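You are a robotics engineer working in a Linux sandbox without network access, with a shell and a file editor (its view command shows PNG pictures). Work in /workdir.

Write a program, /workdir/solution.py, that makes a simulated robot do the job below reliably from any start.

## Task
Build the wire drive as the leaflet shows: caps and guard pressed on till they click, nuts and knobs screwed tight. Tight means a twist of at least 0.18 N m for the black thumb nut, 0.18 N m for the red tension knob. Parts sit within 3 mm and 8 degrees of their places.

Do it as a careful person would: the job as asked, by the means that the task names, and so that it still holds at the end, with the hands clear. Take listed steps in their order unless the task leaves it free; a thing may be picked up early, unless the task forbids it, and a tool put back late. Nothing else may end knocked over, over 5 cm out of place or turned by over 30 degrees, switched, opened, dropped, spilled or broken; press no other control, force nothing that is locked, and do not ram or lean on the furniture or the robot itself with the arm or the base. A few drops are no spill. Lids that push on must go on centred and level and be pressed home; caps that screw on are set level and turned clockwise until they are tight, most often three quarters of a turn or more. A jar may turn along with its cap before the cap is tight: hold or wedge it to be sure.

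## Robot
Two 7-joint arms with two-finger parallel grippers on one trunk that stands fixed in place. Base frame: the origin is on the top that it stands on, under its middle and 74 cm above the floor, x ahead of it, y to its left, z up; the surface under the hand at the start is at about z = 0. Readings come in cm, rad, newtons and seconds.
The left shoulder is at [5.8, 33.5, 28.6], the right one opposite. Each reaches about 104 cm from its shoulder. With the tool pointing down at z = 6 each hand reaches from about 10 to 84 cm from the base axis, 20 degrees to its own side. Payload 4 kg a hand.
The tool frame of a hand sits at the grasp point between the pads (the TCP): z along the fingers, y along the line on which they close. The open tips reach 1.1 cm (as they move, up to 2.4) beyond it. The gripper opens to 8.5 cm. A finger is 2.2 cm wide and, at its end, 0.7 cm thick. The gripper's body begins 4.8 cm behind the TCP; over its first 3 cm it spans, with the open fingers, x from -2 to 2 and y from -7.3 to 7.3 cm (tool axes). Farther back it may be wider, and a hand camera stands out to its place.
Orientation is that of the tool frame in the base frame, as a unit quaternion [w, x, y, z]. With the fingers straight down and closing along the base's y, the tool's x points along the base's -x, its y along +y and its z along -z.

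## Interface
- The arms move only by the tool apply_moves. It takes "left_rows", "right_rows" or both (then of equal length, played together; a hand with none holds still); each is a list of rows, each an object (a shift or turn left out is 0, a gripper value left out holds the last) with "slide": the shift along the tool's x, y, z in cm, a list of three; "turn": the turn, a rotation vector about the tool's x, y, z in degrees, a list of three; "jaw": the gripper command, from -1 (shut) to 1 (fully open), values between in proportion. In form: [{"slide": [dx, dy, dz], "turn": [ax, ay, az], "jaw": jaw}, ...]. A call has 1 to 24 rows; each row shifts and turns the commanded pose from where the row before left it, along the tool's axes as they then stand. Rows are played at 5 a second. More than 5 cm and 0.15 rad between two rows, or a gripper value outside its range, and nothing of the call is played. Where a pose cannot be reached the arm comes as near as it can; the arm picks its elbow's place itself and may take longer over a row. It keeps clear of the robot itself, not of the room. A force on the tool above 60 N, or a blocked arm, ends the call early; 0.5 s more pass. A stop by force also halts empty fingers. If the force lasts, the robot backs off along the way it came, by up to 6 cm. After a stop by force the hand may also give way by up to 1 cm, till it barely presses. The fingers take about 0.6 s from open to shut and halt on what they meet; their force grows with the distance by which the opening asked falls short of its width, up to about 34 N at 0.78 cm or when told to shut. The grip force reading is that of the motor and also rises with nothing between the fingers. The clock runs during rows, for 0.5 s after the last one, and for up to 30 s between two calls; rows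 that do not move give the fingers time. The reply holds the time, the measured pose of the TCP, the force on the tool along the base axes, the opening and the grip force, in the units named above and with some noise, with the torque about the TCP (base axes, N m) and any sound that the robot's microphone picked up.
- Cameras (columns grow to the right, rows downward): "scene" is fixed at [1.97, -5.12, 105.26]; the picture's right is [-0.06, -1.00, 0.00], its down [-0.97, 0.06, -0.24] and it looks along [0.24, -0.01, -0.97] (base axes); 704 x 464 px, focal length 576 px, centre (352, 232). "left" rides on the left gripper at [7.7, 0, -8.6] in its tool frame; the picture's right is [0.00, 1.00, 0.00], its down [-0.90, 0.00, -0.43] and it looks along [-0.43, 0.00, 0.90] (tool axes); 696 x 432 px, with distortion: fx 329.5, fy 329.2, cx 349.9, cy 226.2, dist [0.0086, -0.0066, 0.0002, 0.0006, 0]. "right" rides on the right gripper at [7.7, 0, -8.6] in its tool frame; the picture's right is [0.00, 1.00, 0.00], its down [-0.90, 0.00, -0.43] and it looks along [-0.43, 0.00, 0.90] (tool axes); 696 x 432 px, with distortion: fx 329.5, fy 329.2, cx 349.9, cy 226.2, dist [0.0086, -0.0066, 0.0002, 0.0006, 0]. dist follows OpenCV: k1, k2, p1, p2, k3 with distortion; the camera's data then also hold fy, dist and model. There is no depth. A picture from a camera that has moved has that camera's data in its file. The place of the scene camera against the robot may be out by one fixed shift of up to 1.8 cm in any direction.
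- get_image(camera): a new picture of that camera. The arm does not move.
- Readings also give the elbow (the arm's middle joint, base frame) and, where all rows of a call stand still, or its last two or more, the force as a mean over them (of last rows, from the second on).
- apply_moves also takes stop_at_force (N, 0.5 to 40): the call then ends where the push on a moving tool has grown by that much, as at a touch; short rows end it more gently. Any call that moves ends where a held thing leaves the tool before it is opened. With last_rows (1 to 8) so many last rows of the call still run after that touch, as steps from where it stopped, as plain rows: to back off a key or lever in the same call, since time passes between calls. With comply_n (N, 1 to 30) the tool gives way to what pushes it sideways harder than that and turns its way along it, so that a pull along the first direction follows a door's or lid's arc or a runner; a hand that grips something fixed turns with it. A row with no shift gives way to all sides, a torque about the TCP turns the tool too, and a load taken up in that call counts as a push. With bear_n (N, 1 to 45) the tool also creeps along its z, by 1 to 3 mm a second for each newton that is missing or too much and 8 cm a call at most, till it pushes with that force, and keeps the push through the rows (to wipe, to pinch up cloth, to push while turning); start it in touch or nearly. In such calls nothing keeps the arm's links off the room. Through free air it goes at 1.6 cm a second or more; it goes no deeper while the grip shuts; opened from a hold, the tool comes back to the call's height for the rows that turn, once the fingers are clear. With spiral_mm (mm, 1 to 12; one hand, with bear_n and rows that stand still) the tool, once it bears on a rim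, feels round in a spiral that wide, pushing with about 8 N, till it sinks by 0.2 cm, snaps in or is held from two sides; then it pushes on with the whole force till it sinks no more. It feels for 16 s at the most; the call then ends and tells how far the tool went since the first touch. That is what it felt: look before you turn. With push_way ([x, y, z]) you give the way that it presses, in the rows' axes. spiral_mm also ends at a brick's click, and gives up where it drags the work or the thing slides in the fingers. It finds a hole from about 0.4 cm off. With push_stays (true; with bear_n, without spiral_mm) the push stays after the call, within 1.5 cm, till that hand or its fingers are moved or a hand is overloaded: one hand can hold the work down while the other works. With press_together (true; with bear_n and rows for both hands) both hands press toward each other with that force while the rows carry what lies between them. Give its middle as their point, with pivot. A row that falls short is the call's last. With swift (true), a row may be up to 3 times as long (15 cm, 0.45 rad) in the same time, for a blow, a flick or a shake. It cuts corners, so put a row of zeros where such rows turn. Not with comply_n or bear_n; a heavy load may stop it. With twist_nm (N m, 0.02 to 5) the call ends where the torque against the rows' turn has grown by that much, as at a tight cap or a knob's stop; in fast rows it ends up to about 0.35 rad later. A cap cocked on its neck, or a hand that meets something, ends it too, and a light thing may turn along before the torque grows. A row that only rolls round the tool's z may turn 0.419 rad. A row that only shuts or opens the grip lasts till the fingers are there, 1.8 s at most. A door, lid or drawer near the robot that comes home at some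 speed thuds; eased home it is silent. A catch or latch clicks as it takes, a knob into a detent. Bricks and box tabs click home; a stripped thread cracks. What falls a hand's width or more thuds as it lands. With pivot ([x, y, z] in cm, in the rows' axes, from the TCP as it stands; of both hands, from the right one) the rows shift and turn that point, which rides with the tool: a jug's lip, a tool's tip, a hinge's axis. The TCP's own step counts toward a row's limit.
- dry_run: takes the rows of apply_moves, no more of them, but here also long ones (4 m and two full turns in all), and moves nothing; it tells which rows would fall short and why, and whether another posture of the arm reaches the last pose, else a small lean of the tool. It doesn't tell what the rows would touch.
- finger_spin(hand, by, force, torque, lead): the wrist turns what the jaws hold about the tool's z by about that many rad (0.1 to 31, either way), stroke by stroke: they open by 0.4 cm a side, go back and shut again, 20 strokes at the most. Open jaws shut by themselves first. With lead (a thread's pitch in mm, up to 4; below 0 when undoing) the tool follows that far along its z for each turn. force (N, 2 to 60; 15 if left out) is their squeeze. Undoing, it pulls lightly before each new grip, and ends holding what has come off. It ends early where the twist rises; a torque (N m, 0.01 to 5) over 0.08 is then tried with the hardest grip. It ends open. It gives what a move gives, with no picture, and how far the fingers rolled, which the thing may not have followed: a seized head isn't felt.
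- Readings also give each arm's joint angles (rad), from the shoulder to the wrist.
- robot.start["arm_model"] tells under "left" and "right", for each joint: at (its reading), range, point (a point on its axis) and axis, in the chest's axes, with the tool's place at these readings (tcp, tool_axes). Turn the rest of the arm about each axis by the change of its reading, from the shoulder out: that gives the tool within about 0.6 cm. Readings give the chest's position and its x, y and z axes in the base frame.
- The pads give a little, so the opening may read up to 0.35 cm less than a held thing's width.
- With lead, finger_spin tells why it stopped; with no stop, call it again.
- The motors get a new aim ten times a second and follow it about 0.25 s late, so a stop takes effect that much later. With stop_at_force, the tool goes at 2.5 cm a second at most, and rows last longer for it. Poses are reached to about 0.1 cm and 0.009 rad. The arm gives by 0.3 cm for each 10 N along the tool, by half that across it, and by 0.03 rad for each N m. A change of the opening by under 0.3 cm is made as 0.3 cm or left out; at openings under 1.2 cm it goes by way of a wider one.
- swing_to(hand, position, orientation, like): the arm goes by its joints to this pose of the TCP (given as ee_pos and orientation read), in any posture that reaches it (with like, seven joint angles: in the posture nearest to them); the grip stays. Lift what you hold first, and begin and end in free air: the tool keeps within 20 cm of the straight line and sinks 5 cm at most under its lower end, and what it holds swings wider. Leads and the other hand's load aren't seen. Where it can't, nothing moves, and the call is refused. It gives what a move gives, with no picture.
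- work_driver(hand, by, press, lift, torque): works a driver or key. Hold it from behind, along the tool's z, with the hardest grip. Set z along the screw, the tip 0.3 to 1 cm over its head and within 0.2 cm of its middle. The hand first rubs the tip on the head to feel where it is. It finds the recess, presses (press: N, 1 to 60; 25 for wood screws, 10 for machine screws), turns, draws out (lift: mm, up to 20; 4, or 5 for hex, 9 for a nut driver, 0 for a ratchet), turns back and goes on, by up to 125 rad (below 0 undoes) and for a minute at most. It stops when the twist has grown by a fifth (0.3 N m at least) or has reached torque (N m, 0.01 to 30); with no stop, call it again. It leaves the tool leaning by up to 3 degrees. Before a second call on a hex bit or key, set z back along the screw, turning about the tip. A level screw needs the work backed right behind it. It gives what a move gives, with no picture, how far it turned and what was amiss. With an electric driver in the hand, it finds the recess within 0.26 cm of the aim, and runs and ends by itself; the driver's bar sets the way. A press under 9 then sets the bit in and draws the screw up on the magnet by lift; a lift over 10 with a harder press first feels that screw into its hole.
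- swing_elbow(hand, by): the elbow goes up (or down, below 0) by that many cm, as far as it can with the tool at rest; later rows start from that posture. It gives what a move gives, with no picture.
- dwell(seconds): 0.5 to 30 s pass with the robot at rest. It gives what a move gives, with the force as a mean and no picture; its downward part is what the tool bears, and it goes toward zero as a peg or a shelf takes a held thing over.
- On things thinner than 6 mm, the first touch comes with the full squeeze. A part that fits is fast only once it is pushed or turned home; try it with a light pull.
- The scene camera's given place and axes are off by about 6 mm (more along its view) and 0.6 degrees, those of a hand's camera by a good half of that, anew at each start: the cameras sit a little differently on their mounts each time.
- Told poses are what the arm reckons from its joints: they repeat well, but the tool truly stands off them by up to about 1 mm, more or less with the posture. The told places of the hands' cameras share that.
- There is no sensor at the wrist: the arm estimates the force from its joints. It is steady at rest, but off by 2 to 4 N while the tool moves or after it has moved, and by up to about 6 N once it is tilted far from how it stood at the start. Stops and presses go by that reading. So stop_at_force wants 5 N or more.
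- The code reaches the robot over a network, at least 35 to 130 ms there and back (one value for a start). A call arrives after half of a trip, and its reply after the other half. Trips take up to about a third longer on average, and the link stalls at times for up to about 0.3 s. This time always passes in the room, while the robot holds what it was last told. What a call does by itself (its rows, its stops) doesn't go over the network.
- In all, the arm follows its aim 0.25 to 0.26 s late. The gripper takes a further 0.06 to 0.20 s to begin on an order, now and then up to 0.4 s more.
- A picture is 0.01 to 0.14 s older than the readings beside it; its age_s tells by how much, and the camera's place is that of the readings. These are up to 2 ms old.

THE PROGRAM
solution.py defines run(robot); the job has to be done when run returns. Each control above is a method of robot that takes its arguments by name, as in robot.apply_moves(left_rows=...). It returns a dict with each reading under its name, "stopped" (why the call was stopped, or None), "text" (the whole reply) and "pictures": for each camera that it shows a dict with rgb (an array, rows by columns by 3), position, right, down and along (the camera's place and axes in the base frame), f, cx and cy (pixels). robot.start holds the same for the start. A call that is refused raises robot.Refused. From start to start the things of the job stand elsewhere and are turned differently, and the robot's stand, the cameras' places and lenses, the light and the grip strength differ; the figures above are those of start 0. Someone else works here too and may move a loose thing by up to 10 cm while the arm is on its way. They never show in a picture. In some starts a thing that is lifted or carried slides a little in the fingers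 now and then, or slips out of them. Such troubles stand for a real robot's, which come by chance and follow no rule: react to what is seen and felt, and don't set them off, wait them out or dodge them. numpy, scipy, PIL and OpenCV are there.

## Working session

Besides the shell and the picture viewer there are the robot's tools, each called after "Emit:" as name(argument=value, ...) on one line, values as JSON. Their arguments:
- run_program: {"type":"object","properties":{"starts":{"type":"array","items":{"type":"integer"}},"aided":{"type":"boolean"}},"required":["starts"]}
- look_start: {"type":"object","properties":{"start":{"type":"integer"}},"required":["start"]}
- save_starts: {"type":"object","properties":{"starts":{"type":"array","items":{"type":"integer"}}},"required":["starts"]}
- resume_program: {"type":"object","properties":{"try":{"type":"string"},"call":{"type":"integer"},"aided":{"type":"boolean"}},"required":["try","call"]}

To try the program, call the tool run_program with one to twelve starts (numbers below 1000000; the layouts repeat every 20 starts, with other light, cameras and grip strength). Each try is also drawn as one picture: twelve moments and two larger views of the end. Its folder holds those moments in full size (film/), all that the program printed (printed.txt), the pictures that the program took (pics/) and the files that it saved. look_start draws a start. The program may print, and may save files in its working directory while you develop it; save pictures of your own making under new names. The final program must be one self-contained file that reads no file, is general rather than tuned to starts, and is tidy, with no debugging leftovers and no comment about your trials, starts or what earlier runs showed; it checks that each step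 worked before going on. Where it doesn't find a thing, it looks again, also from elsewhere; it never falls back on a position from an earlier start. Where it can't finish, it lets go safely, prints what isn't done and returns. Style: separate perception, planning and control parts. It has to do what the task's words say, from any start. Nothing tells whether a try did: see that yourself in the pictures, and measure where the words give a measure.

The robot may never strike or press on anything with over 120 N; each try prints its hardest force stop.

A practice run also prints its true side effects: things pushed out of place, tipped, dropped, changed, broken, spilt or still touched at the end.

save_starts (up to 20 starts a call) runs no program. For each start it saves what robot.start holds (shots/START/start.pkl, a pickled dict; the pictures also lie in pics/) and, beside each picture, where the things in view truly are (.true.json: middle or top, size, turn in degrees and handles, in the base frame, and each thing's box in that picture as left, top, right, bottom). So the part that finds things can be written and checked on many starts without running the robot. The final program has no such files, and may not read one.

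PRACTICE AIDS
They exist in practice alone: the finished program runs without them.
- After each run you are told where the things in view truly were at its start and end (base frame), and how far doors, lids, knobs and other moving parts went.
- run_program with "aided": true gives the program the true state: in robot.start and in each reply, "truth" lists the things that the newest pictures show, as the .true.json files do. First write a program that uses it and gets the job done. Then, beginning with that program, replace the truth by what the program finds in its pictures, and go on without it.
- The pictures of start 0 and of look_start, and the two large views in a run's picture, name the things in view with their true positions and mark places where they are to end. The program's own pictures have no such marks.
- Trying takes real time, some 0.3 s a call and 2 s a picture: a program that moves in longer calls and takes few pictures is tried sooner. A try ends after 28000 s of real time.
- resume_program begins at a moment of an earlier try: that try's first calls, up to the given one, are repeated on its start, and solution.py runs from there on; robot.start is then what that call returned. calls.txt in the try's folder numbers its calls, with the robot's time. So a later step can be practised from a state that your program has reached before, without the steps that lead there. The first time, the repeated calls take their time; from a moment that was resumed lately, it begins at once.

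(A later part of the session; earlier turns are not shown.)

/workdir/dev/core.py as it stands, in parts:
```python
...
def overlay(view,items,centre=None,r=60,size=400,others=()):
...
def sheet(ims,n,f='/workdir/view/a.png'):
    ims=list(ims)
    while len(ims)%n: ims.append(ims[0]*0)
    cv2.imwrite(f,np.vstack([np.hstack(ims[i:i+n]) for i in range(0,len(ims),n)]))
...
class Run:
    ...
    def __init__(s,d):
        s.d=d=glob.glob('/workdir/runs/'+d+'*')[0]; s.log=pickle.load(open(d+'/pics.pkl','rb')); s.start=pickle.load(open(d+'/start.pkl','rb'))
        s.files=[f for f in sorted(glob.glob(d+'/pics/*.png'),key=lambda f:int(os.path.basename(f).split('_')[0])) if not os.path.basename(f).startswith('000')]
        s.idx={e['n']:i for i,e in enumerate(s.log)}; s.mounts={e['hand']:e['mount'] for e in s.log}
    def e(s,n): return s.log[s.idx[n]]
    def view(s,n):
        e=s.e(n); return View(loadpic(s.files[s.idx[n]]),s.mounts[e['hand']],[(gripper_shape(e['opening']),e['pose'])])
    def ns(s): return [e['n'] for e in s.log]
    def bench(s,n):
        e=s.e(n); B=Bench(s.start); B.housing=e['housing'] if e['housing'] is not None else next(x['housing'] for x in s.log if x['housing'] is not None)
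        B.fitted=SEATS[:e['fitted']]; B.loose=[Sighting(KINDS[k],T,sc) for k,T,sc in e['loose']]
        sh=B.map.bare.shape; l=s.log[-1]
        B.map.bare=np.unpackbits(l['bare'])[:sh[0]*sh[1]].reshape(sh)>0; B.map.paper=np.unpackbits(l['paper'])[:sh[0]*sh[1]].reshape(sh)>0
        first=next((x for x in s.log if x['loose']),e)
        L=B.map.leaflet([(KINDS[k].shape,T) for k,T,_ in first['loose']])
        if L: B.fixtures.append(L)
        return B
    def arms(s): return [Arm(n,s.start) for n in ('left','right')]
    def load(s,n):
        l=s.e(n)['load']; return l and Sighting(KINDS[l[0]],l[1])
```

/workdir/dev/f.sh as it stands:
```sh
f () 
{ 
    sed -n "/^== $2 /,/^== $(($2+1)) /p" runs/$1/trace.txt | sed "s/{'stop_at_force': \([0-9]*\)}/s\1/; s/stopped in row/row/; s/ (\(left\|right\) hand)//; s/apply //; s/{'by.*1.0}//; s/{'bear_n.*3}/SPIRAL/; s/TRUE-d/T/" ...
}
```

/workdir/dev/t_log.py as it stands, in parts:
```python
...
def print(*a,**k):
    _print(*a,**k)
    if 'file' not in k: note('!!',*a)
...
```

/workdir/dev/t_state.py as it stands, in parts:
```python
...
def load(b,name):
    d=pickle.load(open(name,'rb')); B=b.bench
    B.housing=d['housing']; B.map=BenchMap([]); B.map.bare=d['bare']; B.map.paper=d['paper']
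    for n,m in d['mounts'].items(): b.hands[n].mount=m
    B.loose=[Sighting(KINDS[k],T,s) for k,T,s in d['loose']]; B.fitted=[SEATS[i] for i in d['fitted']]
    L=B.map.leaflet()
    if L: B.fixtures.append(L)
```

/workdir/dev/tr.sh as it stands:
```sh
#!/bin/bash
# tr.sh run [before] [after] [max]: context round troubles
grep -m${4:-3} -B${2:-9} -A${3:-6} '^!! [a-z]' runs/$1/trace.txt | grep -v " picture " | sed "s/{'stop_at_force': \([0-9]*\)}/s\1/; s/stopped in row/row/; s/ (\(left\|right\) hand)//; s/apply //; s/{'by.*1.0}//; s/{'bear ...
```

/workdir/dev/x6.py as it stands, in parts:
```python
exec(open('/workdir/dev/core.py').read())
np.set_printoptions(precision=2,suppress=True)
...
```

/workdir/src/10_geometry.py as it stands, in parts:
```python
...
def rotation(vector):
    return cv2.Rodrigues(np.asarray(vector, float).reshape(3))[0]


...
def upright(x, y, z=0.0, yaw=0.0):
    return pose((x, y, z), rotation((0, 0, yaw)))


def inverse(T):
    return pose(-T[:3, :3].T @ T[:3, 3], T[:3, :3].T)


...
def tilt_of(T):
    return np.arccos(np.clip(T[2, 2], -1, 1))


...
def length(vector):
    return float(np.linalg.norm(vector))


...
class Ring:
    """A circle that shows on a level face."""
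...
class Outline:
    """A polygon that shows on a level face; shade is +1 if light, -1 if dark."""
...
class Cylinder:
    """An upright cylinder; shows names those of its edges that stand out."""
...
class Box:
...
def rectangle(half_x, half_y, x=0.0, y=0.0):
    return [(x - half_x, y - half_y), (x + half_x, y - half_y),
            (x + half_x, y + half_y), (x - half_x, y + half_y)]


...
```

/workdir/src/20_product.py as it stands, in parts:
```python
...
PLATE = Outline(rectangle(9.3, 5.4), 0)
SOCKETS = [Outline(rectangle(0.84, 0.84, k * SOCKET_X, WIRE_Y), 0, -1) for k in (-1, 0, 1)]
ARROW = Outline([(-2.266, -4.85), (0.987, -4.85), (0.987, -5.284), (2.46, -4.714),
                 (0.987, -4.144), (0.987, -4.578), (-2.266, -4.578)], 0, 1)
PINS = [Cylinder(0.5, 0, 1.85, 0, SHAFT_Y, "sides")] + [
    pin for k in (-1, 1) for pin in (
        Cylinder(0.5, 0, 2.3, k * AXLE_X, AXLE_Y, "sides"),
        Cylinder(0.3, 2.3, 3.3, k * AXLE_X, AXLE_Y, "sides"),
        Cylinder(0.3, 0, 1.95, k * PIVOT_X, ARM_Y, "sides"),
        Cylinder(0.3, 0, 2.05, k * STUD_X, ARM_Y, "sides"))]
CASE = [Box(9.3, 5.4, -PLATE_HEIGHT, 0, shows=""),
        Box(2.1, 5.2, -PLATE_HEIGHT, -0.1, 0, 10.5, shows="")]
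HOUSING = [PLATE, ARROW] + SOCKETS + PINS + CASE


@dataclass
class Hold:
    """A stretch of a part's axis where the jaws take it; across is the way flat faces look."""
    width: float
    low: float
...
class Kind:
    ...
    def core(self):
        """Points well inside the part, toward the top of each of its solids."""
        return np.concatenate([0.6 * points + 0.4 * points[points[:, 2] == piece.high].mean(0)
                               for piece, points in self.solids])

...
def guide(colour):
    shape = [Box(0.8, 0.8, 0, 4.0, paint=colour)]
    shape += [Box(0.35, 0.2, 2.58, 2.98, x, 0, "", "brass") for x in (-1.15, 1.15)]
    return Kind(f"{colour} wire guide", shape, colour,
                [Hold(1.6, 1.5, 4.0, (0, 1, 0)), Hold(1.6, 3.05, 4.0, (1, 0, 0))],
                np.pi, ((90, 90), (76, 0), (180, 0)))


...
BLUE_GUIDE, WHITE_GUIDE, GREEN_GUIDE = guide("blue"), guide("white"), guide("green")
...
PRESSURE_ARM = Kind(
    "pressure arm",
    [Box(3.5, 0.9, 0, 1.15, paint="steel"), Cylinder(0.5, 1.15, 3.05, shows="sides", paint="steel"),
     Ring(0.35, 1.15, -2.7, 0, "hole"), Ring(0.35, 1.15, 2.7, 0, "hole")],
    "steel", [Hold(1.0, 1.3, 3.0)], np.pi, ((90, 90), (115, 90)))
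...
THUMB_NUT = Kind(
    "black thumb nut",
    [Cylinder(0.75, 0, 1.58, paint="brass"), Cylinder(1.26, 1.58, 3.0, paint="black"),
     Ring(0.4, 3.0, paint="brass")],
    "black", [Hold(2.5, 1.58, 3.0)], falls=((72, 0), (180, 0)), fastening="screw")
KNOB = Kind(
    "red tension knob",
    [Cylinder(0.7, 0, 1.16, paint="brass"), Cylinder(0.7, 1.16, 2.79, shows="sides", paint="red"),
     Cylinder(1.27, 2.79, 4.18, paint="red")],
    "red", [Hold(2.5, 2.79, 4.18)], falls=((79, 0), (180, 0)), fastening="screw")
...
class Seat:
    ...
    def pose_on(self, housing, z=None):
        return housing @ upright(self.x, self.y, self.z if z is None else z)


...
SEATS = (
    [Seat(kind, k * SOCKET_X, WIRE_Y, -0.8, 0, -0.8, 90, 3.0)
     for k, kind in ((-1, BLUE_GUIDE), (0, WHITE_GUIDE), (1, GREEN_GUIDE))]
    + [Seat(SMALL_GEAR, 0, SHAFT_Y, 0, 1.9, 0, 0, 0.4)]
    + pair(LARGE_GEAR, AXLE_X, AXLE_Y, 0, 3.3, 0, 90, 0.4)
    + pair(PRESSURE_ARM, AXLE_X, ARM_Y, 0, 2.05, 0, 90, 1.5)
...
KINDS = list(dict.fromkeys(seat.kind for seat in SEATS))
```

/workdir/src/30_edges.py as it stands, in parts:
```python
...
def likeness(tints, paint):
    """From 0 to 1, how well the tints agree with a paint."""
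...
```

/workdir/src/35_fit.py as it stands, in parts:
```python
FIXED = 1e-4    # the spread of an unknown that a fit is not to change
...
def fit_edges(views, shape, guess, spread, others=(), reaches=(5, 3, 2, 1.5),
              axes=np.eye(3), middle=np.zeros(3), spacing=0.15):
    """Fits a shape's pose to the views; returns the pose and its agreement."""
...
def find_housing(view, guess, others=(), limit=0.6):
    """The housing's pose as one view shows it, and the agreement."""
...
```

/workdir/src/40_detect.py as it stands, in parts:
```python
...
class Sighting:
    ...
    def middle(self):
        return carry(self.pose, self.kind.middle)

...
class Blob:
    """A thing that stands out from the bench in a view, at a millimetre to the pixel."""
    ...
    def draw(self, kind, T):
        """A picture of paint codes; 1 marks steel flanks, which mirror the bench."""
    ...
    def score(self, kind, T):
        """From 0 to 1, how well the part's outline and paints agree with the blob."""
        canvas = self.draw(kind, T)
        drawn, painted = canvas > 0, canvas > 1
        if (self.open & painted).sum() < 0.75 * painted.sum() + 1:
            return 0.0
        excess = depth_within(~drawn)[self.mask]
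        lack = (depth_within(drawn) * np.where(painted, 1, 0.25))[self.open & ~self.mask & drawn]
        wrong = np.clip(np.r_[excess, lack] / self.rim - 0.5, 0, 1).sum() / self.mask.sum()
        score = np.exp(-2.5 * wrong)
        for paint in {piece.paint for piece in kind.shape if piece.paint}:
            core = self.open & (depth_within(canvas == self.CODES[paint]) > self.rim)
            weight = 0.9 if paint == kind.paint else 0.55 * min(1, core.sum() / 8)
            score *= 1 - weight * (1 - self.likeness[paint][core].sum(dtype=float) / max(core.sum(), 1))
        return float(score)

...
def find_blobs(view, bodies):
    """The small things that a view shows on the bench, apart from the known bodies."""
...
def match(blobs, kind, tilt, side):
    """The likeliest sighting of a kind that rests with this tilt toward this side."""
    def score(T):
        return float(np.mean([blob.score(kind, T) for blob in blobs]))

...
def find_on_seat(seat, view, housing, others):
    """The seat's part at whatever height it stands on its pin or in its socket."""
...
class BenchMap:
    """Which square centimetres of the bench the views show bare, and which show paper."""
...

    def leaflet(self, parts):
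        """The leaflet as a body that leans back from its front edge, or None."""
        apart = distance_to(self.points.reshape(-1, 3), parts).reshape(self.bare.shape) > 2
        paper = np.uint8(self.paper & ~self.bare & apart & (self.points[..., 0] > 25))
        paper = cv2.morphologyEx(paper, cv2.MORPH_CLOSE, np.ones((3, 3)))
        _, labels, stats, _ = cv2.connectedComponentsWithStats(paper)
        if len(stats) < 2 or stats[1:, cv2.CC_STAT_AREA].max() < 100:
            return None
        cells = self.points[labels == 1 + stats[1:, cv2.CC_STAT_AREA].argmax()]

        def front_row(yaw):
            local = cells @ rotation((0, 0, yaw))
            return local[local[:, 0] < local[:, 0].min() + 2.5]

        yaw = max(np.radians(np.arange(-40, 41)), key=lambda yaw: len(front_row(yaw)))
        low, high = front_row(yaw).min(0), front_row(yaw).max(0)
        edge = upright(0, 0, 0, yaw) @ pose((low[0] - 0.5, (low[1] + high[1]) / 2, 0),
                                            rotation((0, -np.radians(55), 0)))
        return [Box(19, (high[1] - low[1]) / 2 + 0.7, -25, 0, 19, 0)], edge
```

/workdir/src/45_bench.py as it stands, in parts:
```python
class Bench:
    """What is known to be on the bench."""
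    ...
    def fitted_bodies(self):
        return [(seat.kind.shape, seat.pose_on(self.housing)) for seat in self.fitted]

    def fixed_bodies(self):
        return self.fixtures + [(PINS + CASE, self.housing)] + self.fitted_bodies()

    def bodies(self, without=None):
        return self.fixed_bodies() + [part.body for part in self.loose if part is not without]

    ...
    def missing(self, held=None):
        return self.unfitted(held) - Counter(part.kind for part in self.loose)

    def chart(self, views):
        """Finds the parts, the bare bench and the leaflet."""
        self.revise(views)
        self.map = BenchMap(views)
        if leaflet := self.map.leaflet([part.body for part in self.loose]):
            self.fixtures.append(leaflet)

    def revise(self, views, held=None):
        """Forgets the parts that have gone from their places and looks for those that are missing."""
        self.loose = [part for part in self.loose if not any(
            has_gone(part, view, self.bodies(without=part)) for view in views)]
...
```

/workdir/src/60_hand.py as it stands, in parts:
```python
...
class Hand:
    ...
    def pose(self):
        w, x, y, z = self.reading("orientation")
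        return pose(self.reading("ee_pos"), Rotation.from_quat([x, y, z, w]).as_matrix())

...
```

```bash
cd /workdir && . dev/f.sh; W=200; sed -n "/^== 16 /,/^== 17 /p" runs/019_start8/trace.txt | cut -c1-230 | sed -n 8,40p; grep -h "spiral" runs/019*/trace.txt | sed 's/.*\] //' | sed 's/[0-9.]\+/N/g' | sort | uniq -c; grep -m3 spiral runs/019_start8/calls.txt | cut -c1-400
```

```text
- shift
 #290 719s apply l 24  [35.8  48.55  8.9 ] h117 w2.43 F [0.5, -0.8, -0.1] 
 #291 picture left
  held [ 0.01 -0.01 -0.  ] [-0.02  0.02  0.  ] 0.81 TRUE-d [ -5.02 -45.48   1.84] tilt 0
 #292 720s apply l 2  [35.81 48.4   4.86] h117 w2.43 F [0.6, 0.4, 0.2] 
 #293 722s apply l 9 {'stop_at_force': 5} [35.86 48.54  3.92] h117 w2.43 F [0.9, -0.7, 1.2] stopped in row 9 (left hand): FORCE
    part at [-49.03   4.52  -4.38]
 #294 724s apply l 1  [35.88 48.46  3.91] h117 w3.93 F [1.0, -0.4, 0.6] 
 #295 725s apply l 2  [35.1  49.97 11.48] h117 w3.93 F [0.7, -0.5, -1.4] 
  grip ('black thumb nut [36.07 48.08  1.5 ] 1.00', 'left', 'direct', 'open 4.1', 'lean 0')
 #296 728s apply l 15  [36.08 48.03 10.67] h26 w4.23 F [-0.8, -1.3, 1.3] 
 #297 picture left
  seen black thumb nut [35.96 48.12  1.5 ] 0.95 [-0.11  0.04  0.  ] TRUE-d [ -4.96 -45.52   6.8 ] tilt 0
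 #298 732s apply l 13 {'stop_at_force': 8} [35.86 48.14  4.2 ] h26 w4.23 F [0.7, -0.9, 1.2] 
 #299 733s apply l 1  [35.85 48.14  4.21] h26 w2.43 F [0.6, -0.8, 1.3] 
- insert
 #300 738s apply l 24  [31.33  2.55 15.22] h3 w2.43 F [1.7, 1.7, -1.1] 
 #301 740s apply l 5  [30.65 -4.57 12.65] h-0 w2.43 F [0.3, -0.1, 1.4] 
 #302 picture left
  held [0.24 0.01 0.  ] [ 0.01 -0.02  0.  ] 0.80 TRUE-d [ 0.02  7.17 -1.64] tilt 0
  housing [ 0.02 -0.03  0.07] 0.01
 #303 741s apply l 1  [30.58 -4.62 12.22] h-0 w2.43 F [0.9, -1.0, 1.3] 
 #304 742s apply l 5 {'stop_at_force': 6} [30.58 -4.61 12.23] h-0 w2.43 F [0.7, -1.0, 1.2] stopped in row 3 (left hand): FORCE
    part at [ 3.62 -0.71  3.58]
 #305 750s apply l 3 {'bear_n': 6, 'spiral_mm': 3} [30.84 -4.58 11.93] h0 w2.43 F [0.2, -0.9, 0.9] stopped in row 3 (left hand): it sank and bears again, or is held from two sides
    part at [ 3.59 -0.47  3.28]
 #306 751s apply l 3 {'stop_at_force': 6} [30.83 -4.58 11.93] h0 w2.43 F [0.0, -0.9, 1.2] stopped in row 3 (left hand): FORCE
    part at [ 3.59 -0.48  3.28]
 #307 768s apply l 3 {'bear_n': 6, 'spiral_mm': 3} [30.84 -4.57 11.9 ] h-3 w2.43 F [-8.4, -8.9, 7.2] 
    part at [ 3.59 -0.48  3.25]
 #308 770s apply l 3 {'stop_at_force': 6} [30.84 -4.57 11.9 ] h-3 w2.43 F [-0.6, -1.7, 1.1] stopped in row 3 (left hand): FORCE
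    part at [ 3.59 -0.49  3.25]
 #309 787s apply l 3 {'bear_n': 6, 'spiral_mm': 3} [30.84 -4.53 11.88] h-6 w2.43 F [-6.5, -10.9, 5.5] 
     21 
     28 stopped in row N (left hand): it sank and bears again, or is held from two sides
     10 stopped in row N (right hand): it sank and bears again, or is held from two sides
```

```bash
cd /workdir && cat > dev/x7.py <<'E'
import re,glob,collections
D=collections.defaultdict(list)
for r in sorted(glob.glob('/workdir/runs/%s*'%__import__('sys').argv[1])):
    L=open(r+'/trace.txt').read().split('\n'); seat=None; cur=None
    for i,l in enumerate(L):
        if l.startswith('=='): seat=' '.join(l.split()[2:-2])
        if l.startswith('- insert'): cur=[]; D[seat].append(cur)
        if l.startswith(('- shift','- recover','- press','- screw','==')): cur=None
        if cur is not None and l.startswith('    part at'):
            z=float(l.strip(' partat[]').split()[-1]); p=L[i-1]
            cur.append(('s' if 'spiral' in p else 'F' if 'FORCE' in p else 'n')+'%.2f'%z)
for k,v in D.items(): print(k,len(v),' | '.join(' '.join(c) for c in v))
E
python3 dev/x7.py 019
```

```text
blue wire guide 10 F-0.81 | F-0.83 | F-0.76 | F-0.84 | F-0.80 | F-0.85 | F-0.87 | F-0.85 | F-0.78 | F-0.80
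white wire guide 10 n-0.85 | F-0.84 | F-0.76 | F-0.84 | n-0.81 | F-0.76 | F-0.85 | F-0.80 | F-0.74 | F-0.84
green wire guide 10 F-0.69 | F-0.80 | F-0.86 | F-0.82 | F-0.82 | n-0.88 | F-0.88 | F-0.81 | n-0.85 | F-0.83
small gear 10 F-0.03 | n-0.02 | F0.10 | F0.09 | F0.03 | F0.11 | n-0.06 | F-0.06 | F0.00 | F0.10
large gear 23 F0.18 F0.14 s0.09 F0.09 | F-0.02 |  | F-0.04 | F-0.01 | F0.03 | F0.00 | F-0.04 | F2.82 F2.82 s0.51 F0.51 s0.48 F0.48 s0.47 F0.47 s0.43 F2.80 F2.80 s0.47 F0.47 s0.46 F0.47 s0.47 F0.47 s0.47 F2.79 F2.79 s0.46 F0.46 s0.46 F0.46 s0.46 F0.46 s0.46 | F1.09 F0.67 s0.33 F0.33 s0.33 F0.33 s0.33 F0.33 s0.33 F2.71 F2.71 s0.37 F0.37 s0.38 F0.38 s0.38 F0.38 s0.34 F2.69 F2.69 s0.35 F0.34 s0.37 F0.37 s0.35 F0.34 s0.34 | n0.01 | F-0.02 | n-0.02 | F0.03 | n-0.11 | F-0.06 | F-0.05 | F0.01 | F0.10 | F0.01 | F-0.02 | F0.02 | F-0.03
pressure arm 19 F0.04 | F0.03 | F-0.00 | F-0.06 | F-0.06 | F-0.05 | n-0.07 | F-0.02 | F-0.02 | F-0.00 | F-0.04 | F-0.04 | F0.02 | F-0.03 | F-0.03 | F-0.02 | F-0.02 | F-0.03 | F0.70 F-0.06
grooved feed roll 18 F2.06 n1.94 | n1.88 | n1.94 | n1.87 | n1.91 | n1.94 | n1.97 | n1.82 | n1.96 | n1.93 | n1.99 | n1.86 | n1.88 | n1.90 | n1.87 | n1.93 | n1.83 | n1.89
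pressure roll 18 n1.89 | n1.99 | n1.89 | n1.95 | n1.96 | n1.99 | n1.97 | n1.94 | n1.98 | n1.95 | n1.91 | n1.98 | n2.02 | n1.95 | n1.92 | n1.89 | n1.92 | n1.97
gear guard 9 n1.87 s1.85 n1.84 s1.90 n1.84 s1.85 n1.82 | n1.73 | n1.72 | n1.79 | n1.90 s1.90 F1.88 s1.88 n1.87 s1.94 n1.88 s1.91 n1.85 s1.84 F2.15 s2.13 F2.13 s2.11 F2.12 s1.92 F1.91 s0.80 | n1.76 | n1.74 | n1.71 | n1.75
axle cap 16 F2.58 | F2.58 | F2.55 | F2.57 | F2.57 | F2.54 | F2.52 | n2.48 | F2.59 | n2.49 | F2.51 | F2.53 | F2.54 | F2.56 | F2.55 | F2.57
black thumb nut 20 F3.01 | n2.98 | F2.97 | F3.16 | F3.18 | F3.09 | F3.25 s2.96 | F2.95 | F2.96 | F3.25 s2.97 | F3.00 | F3.28 s3.01 | F3.20 | F3.58 s3.28 F3.28 s3.25 F3.25 s3.23 F3.23 s3.22 F3.21 s3.22 |  |  |  | F-4.45 | n3.00 | F3.08
red tension knob 15 F1.80 | F1.86 | F2.35 s2.28 F2.28 s2.26 F2.27 s2.25 F2.25 s2.22 F2.22 s2.21 | F2.00 s1.99 F1.99 s1.98 F1.99 s1.98 F1.98 s1.98 F1.99 s1.99 F1.92 s1.91 F1.91 s1.94 F1.94 s1.92 F1.92 s1.91 F1.90 | F1.80 | F1.79 | F1.76 | F1.75 | F1.46 | F1.88 | F1.83 | F1.77 | F1.66 | F1.74 | F1.77
```

```bash
cd /workdir && python3 - <<'E'
import re
def sub(f,a,b,c=1):
    s=open(f).read(); assert s.count(a)>=1,(f,a); open(f,'w').write(s.replace(a,b) if c==0 else s.replace(a,b,c))
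sub('src/20_product.py','''     Cylinder(1.27, 2.79, 4.18, paint="red")],''','''     Cylinder(1.27, 2.79, 4.18, paint="red"), Ring(0.4, 4.18, paint="brass")],''')
sub('src/20_product.py','''HOUSING = [PLATE, ARROW] + SOCKETS + PINS + CASE
''','''HOUSING = [PLATE, ARROW] + SOCKETS + PINS + CASE

# The leaflet leans on a wedge. Its frame lies in the middle of its lower edge, x up its face.
LEAFLET_LEAN = np.radians(60)
LEAFLET = [Outline(rectangle(14.85, 21, 14.85), 0)] + [
    Box(4.95, 21, -0.58 * (34.65 - x), 0, x, shows="") for x in (4.95, 14.85, 24.75)]
''')
s=open('src/40_detect.py').read()
i=s.index('    def leaflet(self, parts):')
s=s[:i]+'''    def leaflet(self):
        """Roughly, the pose of the leaflet: a wide strip of paper with bare bench around it."""
        evidence = np.float32(self.paper & ~self.bare) - self.bare
        best = (100, None)
        for yaw in np.radians(np.arange(-30, 31, 2)):
            offsets = np.stack(np.meshgrid(*[np.arange(-26, 27)] * 2, [0]), -1)[:, :, 0]
            x, y, _ = np.moveaxis(offsets @ rotation((0, 0, yaw)), 2, 0)
            strip = (x > 0) & (x < 7) & (np.abs(y) < 21)
            apron = (x > -3) & (x < 3) & (np.abs(y) < 24) & ~strip
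            scores = cv2.filter2D(evidence, -1, np.float32(strip) - 0.5 * apron)
            _, score, _, (column, row) = cv2.minMaxLoc(scores)
            if score > best[0]:
                best = score, upright(*self.points[row, column, :2], 0.5, yaw)
        return None if best[1] is None else best[1] @ pose(axes=rotation((0, -LEAFLET_LEAN, 0)))
'''
open('src/40_detect.py','w').write(s)
sub('src/45_bench.py','''        self.revise(views)
        self.map = BenchMap(views)
        if leaflet := self.map.leaflet([part.body for part in self.loose]):
            self.fixtures.append(leaflet)
''','''        self.map = BenchMap(views)
        if (guess := self.map.leaflet()) is not None:
            seen_at, _ = fit_edges(views, LEAFLET, guess, (1, 1, FIXED, FIXED, FIXED, 0.03),
                                   reaches=(12, 8, 5, 3), spacing=1.0)
            self.fixtures.append((LEAFLET, seen_at))
        self.revise(views)
''')
sub('src/45_bench.py','Finds the parts, the bare bench and the leaflet.','Finds the bare bench, the leaflet and the parts.')
sub('dev/core.py','''        first=next((x for x in s.log if x['loose']),e)
        L=B.map.leaflet([(KINDS[k].shape,T) for k,T,_ in first['loose']])
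        if L: B.fixtures.append(L)
''','''        L=B.map.leaflet()
        if L is not None: B.fixtures.append((LEAFLET,L))
''')
sub('dev/core.py',"glob.glob('/workdir/runs/'+d+'*')[0]","sorted(glob.glob('/workdir/runs/'+d+'*'))[0]")
E
cat > dev/x8.py <<'E'
exec(open('/workdir/dev/core.py').read())
import time
np.set_printoptions(precision=2,suppress=True)
def truth(s):
    seen={}
    for f in glob.glob('/workdir/shots/%d/pics/*.true.json'%(s%20)):
        t=json.load(open(f))
        for x in (t if isinstance(t,list) else t['things']):
            if 'centre' in x: seen[(x['name'],tuple(x['centre']))]=x
    return list(seen.values())
for r in sorted(sum([glob.glob('runs/'+a+'*') for a in sys.argv[1:]],[])):
    R=Run(r[5:]); ns=[n for n in R.ns() if R.e(n)['housing'] is None]; views=[R.view(n) for n in ns]
    B=Bench(R.start); B.housing=next(x['housing'] for x in R.log if x['housing'] is not None); t=time.time(); B.chart(views)
    L=B.fixtures[-1][1]; g=B.map.leaflet()
    print(r[5:],'leaflet',L[:2,3],(g-L)[:2,3],'%.1f'%np.degrees(np.arctan2(-L[0,1],L[1,1])),'missing',[k.name for k in B.missing()],'%.0fs'%(time.time()-t))
    for p in B.loose:
        fallen=tilt_of(p.pose)>.1
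        if p.score<.55 or fallen!=(p.kind is KNOB): print('    ',p.kind.name,p.middle,round(np.degrees(tilt_of(p.pose))),round(p.score,2))
    for x in truth(int(r.split('start')[1])):
        d=min([length(p.middle[:2]-x['centre'][:2]) for p in B.loose if p.kind.name==x['name']]+[99])
        if d>.4: print('    OFF',x['name'],x['centre'],round(d,2))
E
python3 dev/x8.py 019
```

```text
019_start0 leaflet [ 55.3  -10.03] [0.7  0.03] -1.3 missing [] 4s
019_start10 leaflet [ 54.68 -12.77] [ 0.32 -0.23] 1.8 missing [] 4s
019_start2 leaflet [54.66  5.45] [0.34 0.55] -3.4 missing [] 5s
019_start3 leaflet [ 55.18 -17.82] [-0.18 -0.18] 1.5 missing [] 3s
     blue wire guide [16.85 34.63  2.  ] 0 0.51
019_start4 leaflet [54.17 -9.54] [0.83 0.54] -0.4 missing [] 5s
     black thumb nut [42.57 16.68  1.5 ] 0 0.5
     blue wire guide [32.95 21.13  2.  ] 0 0.5
019_start5 leaflet [ 53.28 -13.56] [ 0.72 -0.44] 3.5 missing [] 5s
     black thumb nut [10.76  4.73  1.5 ] 0 0.55
019_start6 leaflet [ 49.69 -11.38] [ 0.31 -0.62] 0.5 missing [] 5s
     pressure arm [ 15.55 -43.04   1.08] 115 0.71
    OFF pressure arm [15.5, -42.5, 1.6] 0.54
019_start7 leaflet [53.6  -6.13] [0.4  0.13] -1.3 missing [] 4s
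019_start8 leaflet [51.81  6.43] [0.19 0.57] -1.0 missing [] 4s
019_start9 leaflet [ 50.21 -11.52] [0.79 0.52] -0.9 missing [] 6s
     blue wire guide [31.41 12.56  2.  ] 180 0.44
```

```bash
cd /workdir && cat > dev/x9.py <<'E'
exec(open('/workdir/dev/core.py').read())
ims=[]
for r,kind,pt in [('019_start9',BLUE_GUIDE,(31.4,12.5)),('019_start4',BLUE_GUIDE,(33,21.1)),('019_start6',PRESSURE_ARM,(15.5,-42.5)),('019_start4',THUMB_NUT,(42.6,16.7))]:
    R=Run(r); ns=[n for n in R.ns() if R.e(n)['housing'] is None]; views=[R.view(n) for n in ns]; B=R.bench(ns[0])
    blobs=[b for v in views for b in find_blobs(v,B.fixed_bodies()) if length(b.point[:2]-pt)<2.6]
    blobs=sorted(blobs,key=lambda b:(not b.whole,b.zoom))[:3]
    up=match(blobs,kind,0,0); print(r,kind.name,[(b.whole,round(b.zoom,2),round(b.score(kind,up.pose),2)) for b in blobs],[round(match(blobs,kind,*f).score,2) for f in kind.falls])
    for b in (blobs*3)[:3]:
        warp=np.c_[b.zoom*np.eye(2),b.SIZE/2-b.zoom*b.pixel]; im=np.uint8(np.clip(cv2.warpAffine(b.view.image,warp,(110,110)),0,255))[:,:,::-1]
        c=b.draw(kind,up.pose); m=np.dstack([b.mask*200,(c>0)*120+(c==Blob.CODES['brass'])*130,np.float32(b.likeness[kind.paint])*255]).astype(np.uint8)
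        ims+=[cv2.resize(x[15:95,15:95],(260,260),interpolation=cv2.INTER_NEAREST) for x in (im,m)]
sheet(ims,6)
E
python3 dev/x9.py
```

```text
019_start9 blue wire guide [(True, np.float64(1.17), 0.51), (True, np.float64(1.41), 0.43), (True, np.float64(1.48), 0.36)] [0.1, 0.12, 0.63]
019_start4 blue wire guide [(True, np.float64(1.16), 0.6), (True, np.float64(1.4), 0.39), (True, np.float64(1.45), 0.5)] [0.08, 0.11, 0.5]
019_start6 pressure arm [(True, np.float64(1.37), 0.74), (True, np.float64(1.61), 0.45), (False, np.float64(1.41), 0.0)] [0.47, 0.57]
019_start4 black thumb nut [(True, np.float64(1.17), 0.46), (True, np.float64(1.27), 0.56), (True, np.float64(1.32), 0.47)] [0.14, 0.09]
```

View /workdir/view/a.png

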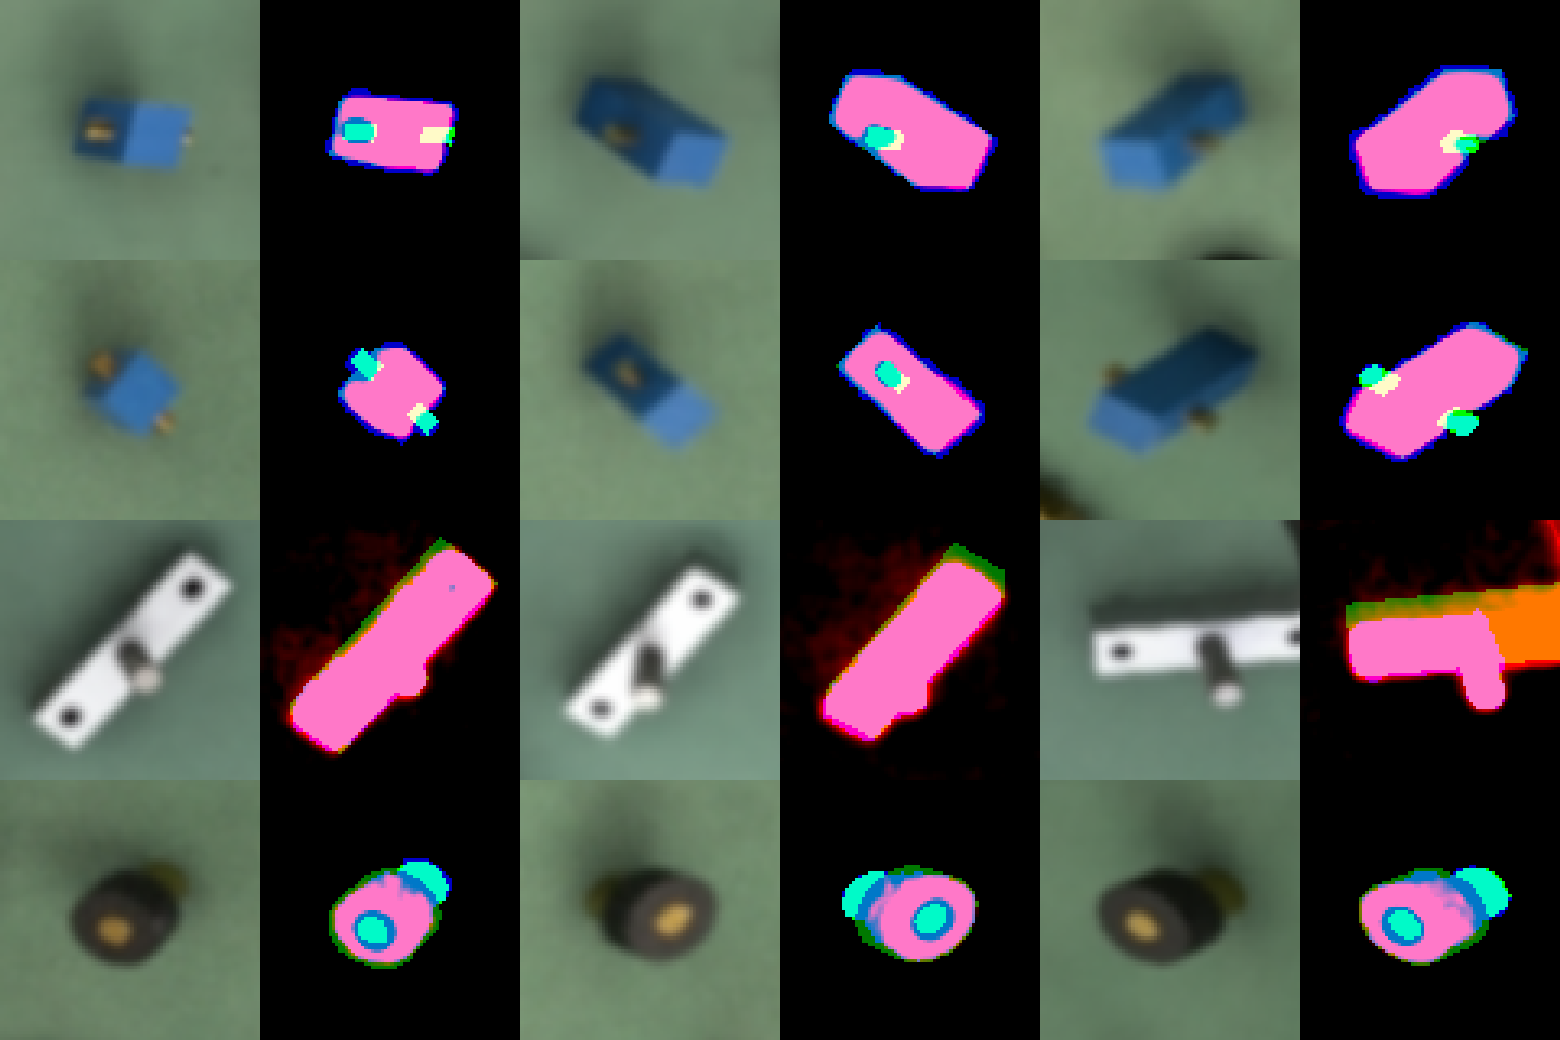

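```bash
cd /workdir && cat > dev/sub.py <<'E'
def sub(f,a,b,c=1):
    f='/workdir/'+f; s=open(f).read(); assert s.count(a)>=1,(f,a); open(f,'w').write(s.replace(a,b) if c==0 else s.replace(a,b,c))
def cut(f,a,b,new):
    "replace from marker a up to (not including) marker b"
    f='/workdir/'+f; s=open(f).read(); i=s.index(a); j=s.index(b,i+1) if b else len(s); open(f,'w').write(s[:i]+new+s[j:])
E
python3 - <<'E'
exec(open('/workdir/dev/sub.py').read())
sub('src/20_product.py','''    shape = [Box(0.8, 0.8, 0, 4.0, paint=colour)]
''','''    shape = [Box(0.8, 0.8, 0, 2.7, shows="sides foot", paint=colour),
             Box(0.8, 0.8, 2.7, 4.0, shows="top sides", paint=colour)]
''')
sub('src/40_detect.py','min(1, core.sum() / 8)','min(1, core.sum() / 20)')
E
cat > dev/x10.py <<'E'
exec(open('/workdir/dev/core.py').read())
import re,collections
np.set_printoptions(precision=2,suppress=True)
D=collections.defaultdict(list)
for r in sorted(glob.glob('runs/019*')):
    R=Run(r[5:]); L=open(r+'/trace.txt').read().split('\n')
    for i,l in enumerate(L):
        m=re.match(r'  seen ([a-z ]+?)(\*\d+)? \[(.*?)\] ([\d.]+)',l)
        if not m or float(m[4])<.45: continue
        kind=next(k for k in KINDS if k.name==m[1]); pt=np.array(m[3].split(),float)
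        if not kind.falls: continue
        n=int(next(x for x in L[i::-1] if 'picture' in x).split()[0][1:]); v=R.view(n); B=R.bench(n)
        part=min(B.loose,key=lambda p:length(p.middle-pt))
        blobs=[b for b in find_blobs(v,B.bodies(without=part)) if length(b.point[:2]-pt[:2])<2.6]
        if not blobs: D[kind.name+(m[2] or '')].append((r[9:],n,'noblob')); continue
        s=[match(blobs[:1],kind,*f).score for f in ((0,0),)+kind.falls]
        D[kind.name+(m[2] or '')].append((r[9:],n,np.array(s),blobs[0].whole))
for k,v in D.items():
    a=np.array([x[2] for x in v if len(x)>3]); print(k,len(v),'min',a.min(0),'med',np.median(a,0),'max',a.max(0),[x[:2] for x in v if len(x)==3])
    want=1 if '*79' in k else 0
    for x in v:
        if len(x)>3 and x[2][want]<1.1*np.delete(x[2],want).max(): print('    ',x)
E
python3 dev/x8.py 019; python3 dev/x10.py
```

```text
019_start0 leaflet [ 55.3  -10.03] [0.7  0.03] -1.3 missing [] 4s
019_start10 leaflet [ 54.68 -12.77] [ 0.32 -0.23] 1.8 missing [] 5s
019_start2 leaflet [54.66  5.45] [0.34 0.55] -3.4 missing [] 5s
019_start3 leaflet [ 55.18 -17.82] [-0.18 -0.18] 1.5 missing [] 4s
019_start4 leaflet [54.17 -9.54] [0.83 0.54] -0.4 missing [] 5s
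     black thumb nut [42.57 16.68  1.5 ] 0 0.5
019_start5 leaflet [ 53.28 -13.56] [ 0.72 -0.44] 3.5 missing [] 5s
     black thumb nut [10.76  4.73  1.5 ] 0 0.55
019_start6 leaflet [ 49.69 -11.38] [ 0.31 -0.62] 0.5 missing [] 4s
     pressure arm [ 15.55 -43.04   1.08] 115 0.71
    OFF pressure arm [15.5, -42.5, 1.6] 0.54
019_start7 leaflet [53.6  -6.13] [0.4  0.13] -1.3 missing [] 4s
019_start8 leaflet [51.81  6.43] [0.19 0.57] -1.0 missing [] 4s
019_start9 leaflet [ 50.21 -11.52] [0.79 0.52] -0.9 missing [] 5s
     blue wire guide [31.48 12.62  2.  ] 0 0.5
blue wire guide 12 min [0.77 0.12 0.17 0.49] med [0.88 0.13 0.21 0.58] max [0.92 0.3  0.37 0.64] []
white wire guide 13 min [0.82 0.07 0.12 0.35] med [0.88 0.13 0.32 0.66] max [0.97 0.38 0.7  0.75] []
     ('start0', 37, array([0.82, 0.07, 0.12, 0.75]), True)
green wire guide 13 min [0.87 0.06 0.07 0.36] med [0.91 0.12 0.22 0.63] max [0.95 0.48 0.27 0.82] []
     ('start8', 48, array([0.87, 0.06, 0.07, 0.82]), True)
pressure arm 27 min [0.68 0.35 0.57] med [0.94 0.37 0.65] max [0.97 0.51 0.76] []
gear guard 14 min [0.87 0.65 0.92] med [0.9  0.69 0.93] max [0.93 0.94 0.97] []
     ('start0', 208, array([0.9 , 0.93, 0.95]), True)
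     ('start0', 218, array([0.92, 0.69, 0.95]), True)
     ('start10', 217, array([0.89, 0.67, 0.92]), True)
     ('start2', 195, array([0.93, 0.71, 0.97]), True)
     ('start3', 308, array([0.89, 0.94, 0.93]), True)
     ('start3', 318, array([0.88, 0.65, 0.92]), True)
     ('start4', 213, array([0.9 , 0.68, 0.95]), True)
     ('start4', 257, array([0.9 , 0.68, 0.93]), False)
     ('start7', 206, array([0.9 , 0.93, 0.92]), True)
     ('start7', 216, array([0.89, 0.66, 0.93]), True)
     ('start8', 218, array([0.9 , 0.83, 0.95]), True)
     ('start8', 228, array([0.92, 0.69, 0.96]), True)
     ('start9', 218, array([0.88, 0.91, 0.93]), True)
     ('start9', 228, array([0.87, 0.66, 0.92]), True)
axle cap 20 min [0.75 0.71 0.78] med [0.85 0.81 0.86] max [0.89 0.87 0.91] []
     ('start0', 239, array([0.84, 0.82, 0.86]), True)
     ('start0', 254, array([0.85, 0.81, 0.89]), True)
     ('start0', 264, array([0.86, 0.84, 0.88]), True)
     ('start10', 232, array([0.82, 0.8 , 0.83]), True)
     ('start10', 247, array([0.85, 0.87, 0.86]), True)
     ('start10', 257, array([0.83, 0.79, 0.83]), True)
     ('start2', 210, array([0.89, 0.85, 0.91]), True)
     ('start2', 225, array([0.88, 0.83, 0.88]), True)
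     ('start3', 335, array([0.84, 0.81, 0.85]), True)
     ('start3', 353, array([0.85, 0.81, 0.86]), True)
     ('start4', 273, array([0.8 , 0.78, 0.81]), True)
     ('start4', 289, array([0.85, 0.71, 0.86]), True)
     ('start4', 299, array([0.88, 0.82, 0.88]), True)
     ('start7', 231, array([0.82, 0.77, 0.84]), True)
     ('start7', 246, array([0.83, 0.8 , 0.84]), True)
     ('start8', 243, array([0.86, 0.8 , 0.88]), True)
     ('start8', 258, array([0.85, 0.82, 0.86]), True)
     ('start9', 243, array([0.75, 0.75, 0.78]), True)
     ('start9', 258, array([0.82, 0.85, 0.85]), True)
     ('start9', 268, array([0.79, 0.76, 0.81]), True)
black thumb nut 27 min [0.59 0.17 0.23] med [0.8  0.23 0.49] max [0.83 0.4  0.62] []
red tension knob*79 21 min [0.07 0.73 0.08] med [0.15 0.83 0.14] max [0.41 0.91 0.24] []
red tension knob 15 min [0.82 0.14 0.34] med [0.86 0.15 0.35] max [0.88 0.2  0.37] []
blue wire guide*180 1 min [0.89 0.5  0.66 0.33] med [0.89 0.5  0.66 0.33] max [0.89 0.5  0.66 0.33] []
```

```bash
cd /workdir && W=200 dev/tr.sh 019_start10 5 12 2; grep -n "left the tool" runs/0*/trace.txt runs/0*/printed.txt | cut -c1-200 | head
```

```text
  seen small gear [16.3  12.2   0.56] 0.68 [ 0.04 -0.03 -0.  ] T [0.   0.   0.04] tilt 0
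 #72 132s l 16 s8 [16.15 12.09  2.84] h45 w4.80 F [0.2, -0.4, -0.5] 
 #73 134s l 1  [16.15 12.08  2.87] h45 w3.12 F [0.0, -1.0, -0.4] 
- shift
 #74 135s l 13  [20.31 12.03 11.85] h47 w0.00 F [1.3, 0.6, -0.3] row 6: the held thing left the tool
!! small gear: the part slipped out of the fingers
- recover
 #75 136s l 2  [19.17 10.83 19.44] h47 w0.00 F [0.4, -0.8, 0.4] 
 #76 138s l 6  [18.5  11.17 22.06] h24 w0.00 F [0.3, 0.8, -1.7] 
 #78 141s l 13  [19.14 13.74 25.98] h-56 w0.00 F [-0.5, -0.7, 0.5] 
 #80 145s l 13  [21.75 13.43 21.97] h-136 w0.00 F [2.0, 0.0, -0.3] 
  revise gone: [] new: ['small gear [16.29  8.31  0.56] 0.78'] missing []
  grip ('small gear [16.29  8.31  0.56] 0.78', 'left', 'direct', 'open 4.8', 'lean 0')
 #82 152s l 13  [16.31  8.26  9.2 ] h-60 w4.76 F [-0.2, -0.5, -1.7] 
--
  seen large gear [49.28 14.21  0.56] 0.70 [-0.02 -0.01 -0.  ] T [ 0.02 -0.01  0.04] tilt 0
 #95 173s l 13 s8 [49.31 14.22  2.57] h-30 w5.95 F [-1.0, -1.0, 1.2] 
 #96 175s l 1  [49.33 14.24  2.53] h-30 w4.28 F [-0.2, 0.3, 1.3] 
- insert
 #97 177s l 15  [37.77  3.81 11.45] h-68 w0.00 F [0.3, -1.3, -1.3] row 11: the held thing left the tool
!! large gear: the part slipped out of the fingers
- recover
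 #98 178s l 2  [37.74  3.73 18.02] h-68 w0.00 F [1.2, -0.3, -0.2] 
 #99 182s l 17  [36.16  2.58 22.02] h38 w0.00 F [-0.3, -0.1, -0.8] 
 #101 186s l 13  [36.26  5.13 26.01] h-43 w0.00 F [0.6, -0.8, -0.2] 
 #103 189s l 13  [38.88  5.55 22.  ] h-123 w0.00 F [1.1, -0.1, -1.4] 
  revise gone: [] new: ['large gear [41.3   6.83  0.56] 0.81'] missing []
  grip ('large gear [41.3   6.83  0.56] 0.81', 'left', 'direct', 'open 6.0', 'lean 0')
 #105 194s l 17  [41.27  6.83  9.12] h-15 w6.04 F [0.2, 0.7, 1.3] 
runs/019_start10/trace.txt:111: #74 135s apply l 13  [20.31 12.03 11.85] h47 w0.00 F [1.3, 0.6, -0.3] stopped in row 6 (left hand): the held thing left the tool
runs/019_start10/trace.txt:149: #97 177s apply l 15  [37.77  3.81 11.45] h-68 w0.00 F [0.3, -1.3, -1.3] stopped in row 11 (left hand): the held thing left the tool
runs/010_start0/printed.txt:61:<run_path>.Trouble: the left hand did not arrive (stopped in row 5 (left hand): the held thing left the tool; the commanded pose is now the measured one)
runs/011_start0/printed.txt:5:8.8 0.0 23.8 stopped in row 1 (left hand): the held thing left the tool; the commanded pose is now the measured one
```

```bash
cd /workdir && cat > dev/x11.py <<'E'
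exec(open('/workdir/dev/core.py').read())
import re,collections
np.set_printoptions(precision=2,suppress=True)
D=collections.defaultdict(list); ims=[]
for r in sorted(glob.glob('runs/%s*'%sys.argv[1])):
    R=Run(r[5:]); L=open(r+'/trace.txt').read().split('\n')
    for i,l in enumerate(L):
        if not l.startswith('  onseat'): continue
        n=int(next(x for x in L[i::-1] if 'picture' in x).split()[0][1:]); v=R.view(n); B=R.bench(n); seat=SEATS[len(B.fitted)]
        H,a=find_housing(v,B.housing,B.fitted_bodies()+[(seat.kind.shape,seat.pose_on(B.housing))],.2)
        s=find_on_seat(seat,v,H,B.fitted_bodies()); off=inverse(seat.pose_on(H))@s.pose
        D[seat.kind.name].append((off[2,3],np.degrees(tilt_of(off)),s.score,a))
        if abs(off[2,3])>.15 or s.score<.55: 
            print(r[9:],n,seat.kind.name,off[:3,3],'%.2f'%s.score); im=overlay(v,[(seat.kind.shape,seat.pose_on(H))],centre=s.middle,r=60,size=400); cv2.putText(im,r[9:]+' %d'%n,(5,20),0,.6,(255,255,0)); ims.append(im)
for k,v in D.items():
    a=np.array(v); print(k,len(v),'min',a.min(0),'med',np.median(a,0),'max',a.max(0))
if ims: sheet(ims[:12],4)
E
python3 dev/x11.py 019
```

```text
start2 82 large gear [0.   0.01 0.18] 0.61
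start2 103 large gear [0.01 0.02 0.18] 0.68
start2 321 red tension knob [ 0.01 -0.    0.19] 0.73
start2 354 red tension knob [-0.02 -0.01  0.29] 0.77
start3 202 large gear [0.   0.01 0.18] 0.69
start4 47 white wire guide [0.01 0.02 0.2 ] 0.89
start4 166 grooved feed roll [ 0.01 -0.    0.18] 0.64
start4 178 grooved feed roll [0.01 0.02 0.24] 0.68
start5 80 small gear [-0.02  0.    0.16] 0.71
start5 91 large gear [-0.01 -0.    0.21] 0.66
start5 136 pressure arm [ 0.   -0.01  0.66] 0.32
start6 46 white wire guide [ 0.01 -0.01  0.19] 0.95
start6 79 large gear [-0.01 -0.   -0.18] 0.69
start7 56 white wire guide [ 0.01 -0.02  0.22] 0.90
start7 101 large gear [0.   0.02 0.23] 0.65
start7 358 red tension knob [0.01 0.   0.22] 0.74
start8 46 white wire guide [0.01 0.   0.18] 0.96
start9 371 red tension knob [-0.   -0.    0.26] 0.75
blue wire guide 10 min [-0.01  0.27  0.83  0.85] med [0.08 0.65 0.87 0.91] max [0.11 1.41 0.95 0.96]
white wire guide 10 min [0.08 0.81 0.87 0.8 ] med [0.13 1.35 0.9  0.87] max [0.22 1.71 0.96 0.96]
green wire guide 10 min [0.02 0.09 0.79 0.77] med [0.05 0.63 0.87 0.91] max [0.12 1.02 0.95 0.97]
small gear 10 min [-0.11  0.59  0.61  0.88] med [0.02 1.13 0.68 0.92] max [0.16 1.85 0.73 0.97]
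large gear 20 min [-0.18  0.33  0.58  0.73] med [0.02 0.94 0.65 0.87] max [0.23 1.62 0.7  0.95]
pressure arm 20 min [-0.07  0.12  0.32  0.82] med [-0.01  0.62  0.93  0.88] max [0.66 1.18 0.97 0.93]
grooved feed roll 18 min [-0.06  0.42  0.64  0.64] med [0.03 0.78 0.86 0.87] max [0.24 2.27 0.91 0.99]
pressure roll 18 min [-0.06  1.11  0.87  0.84] med [0.01 1.58 0.96 0.9 ] max [0.13 2.33 0.99 0.95]
gear guard 8 min [0.02 0.07 0.82 0.85] med [0.04 0.21 0.85 0.89] max [0.05 0.41 0.87 0.91]
axle cap 16 min [-0.12  0.27  0.8   0.79] med [-0.09  1.06  0.85  0.87] max [-0.01  1.7   0.91  0.93]
black thumb nut 15 min [-0.02  0.28  0.63  0.62] med [0.06 0.63 0.83 0.78] max [0.12 1.05 0.88 0.9 ]
red tension knob 18 min [0.03 0.09 0.67 0.65] med [0.11 0.84 0.75 0.85] max [0.29 1.08 0.79 0.92]
```

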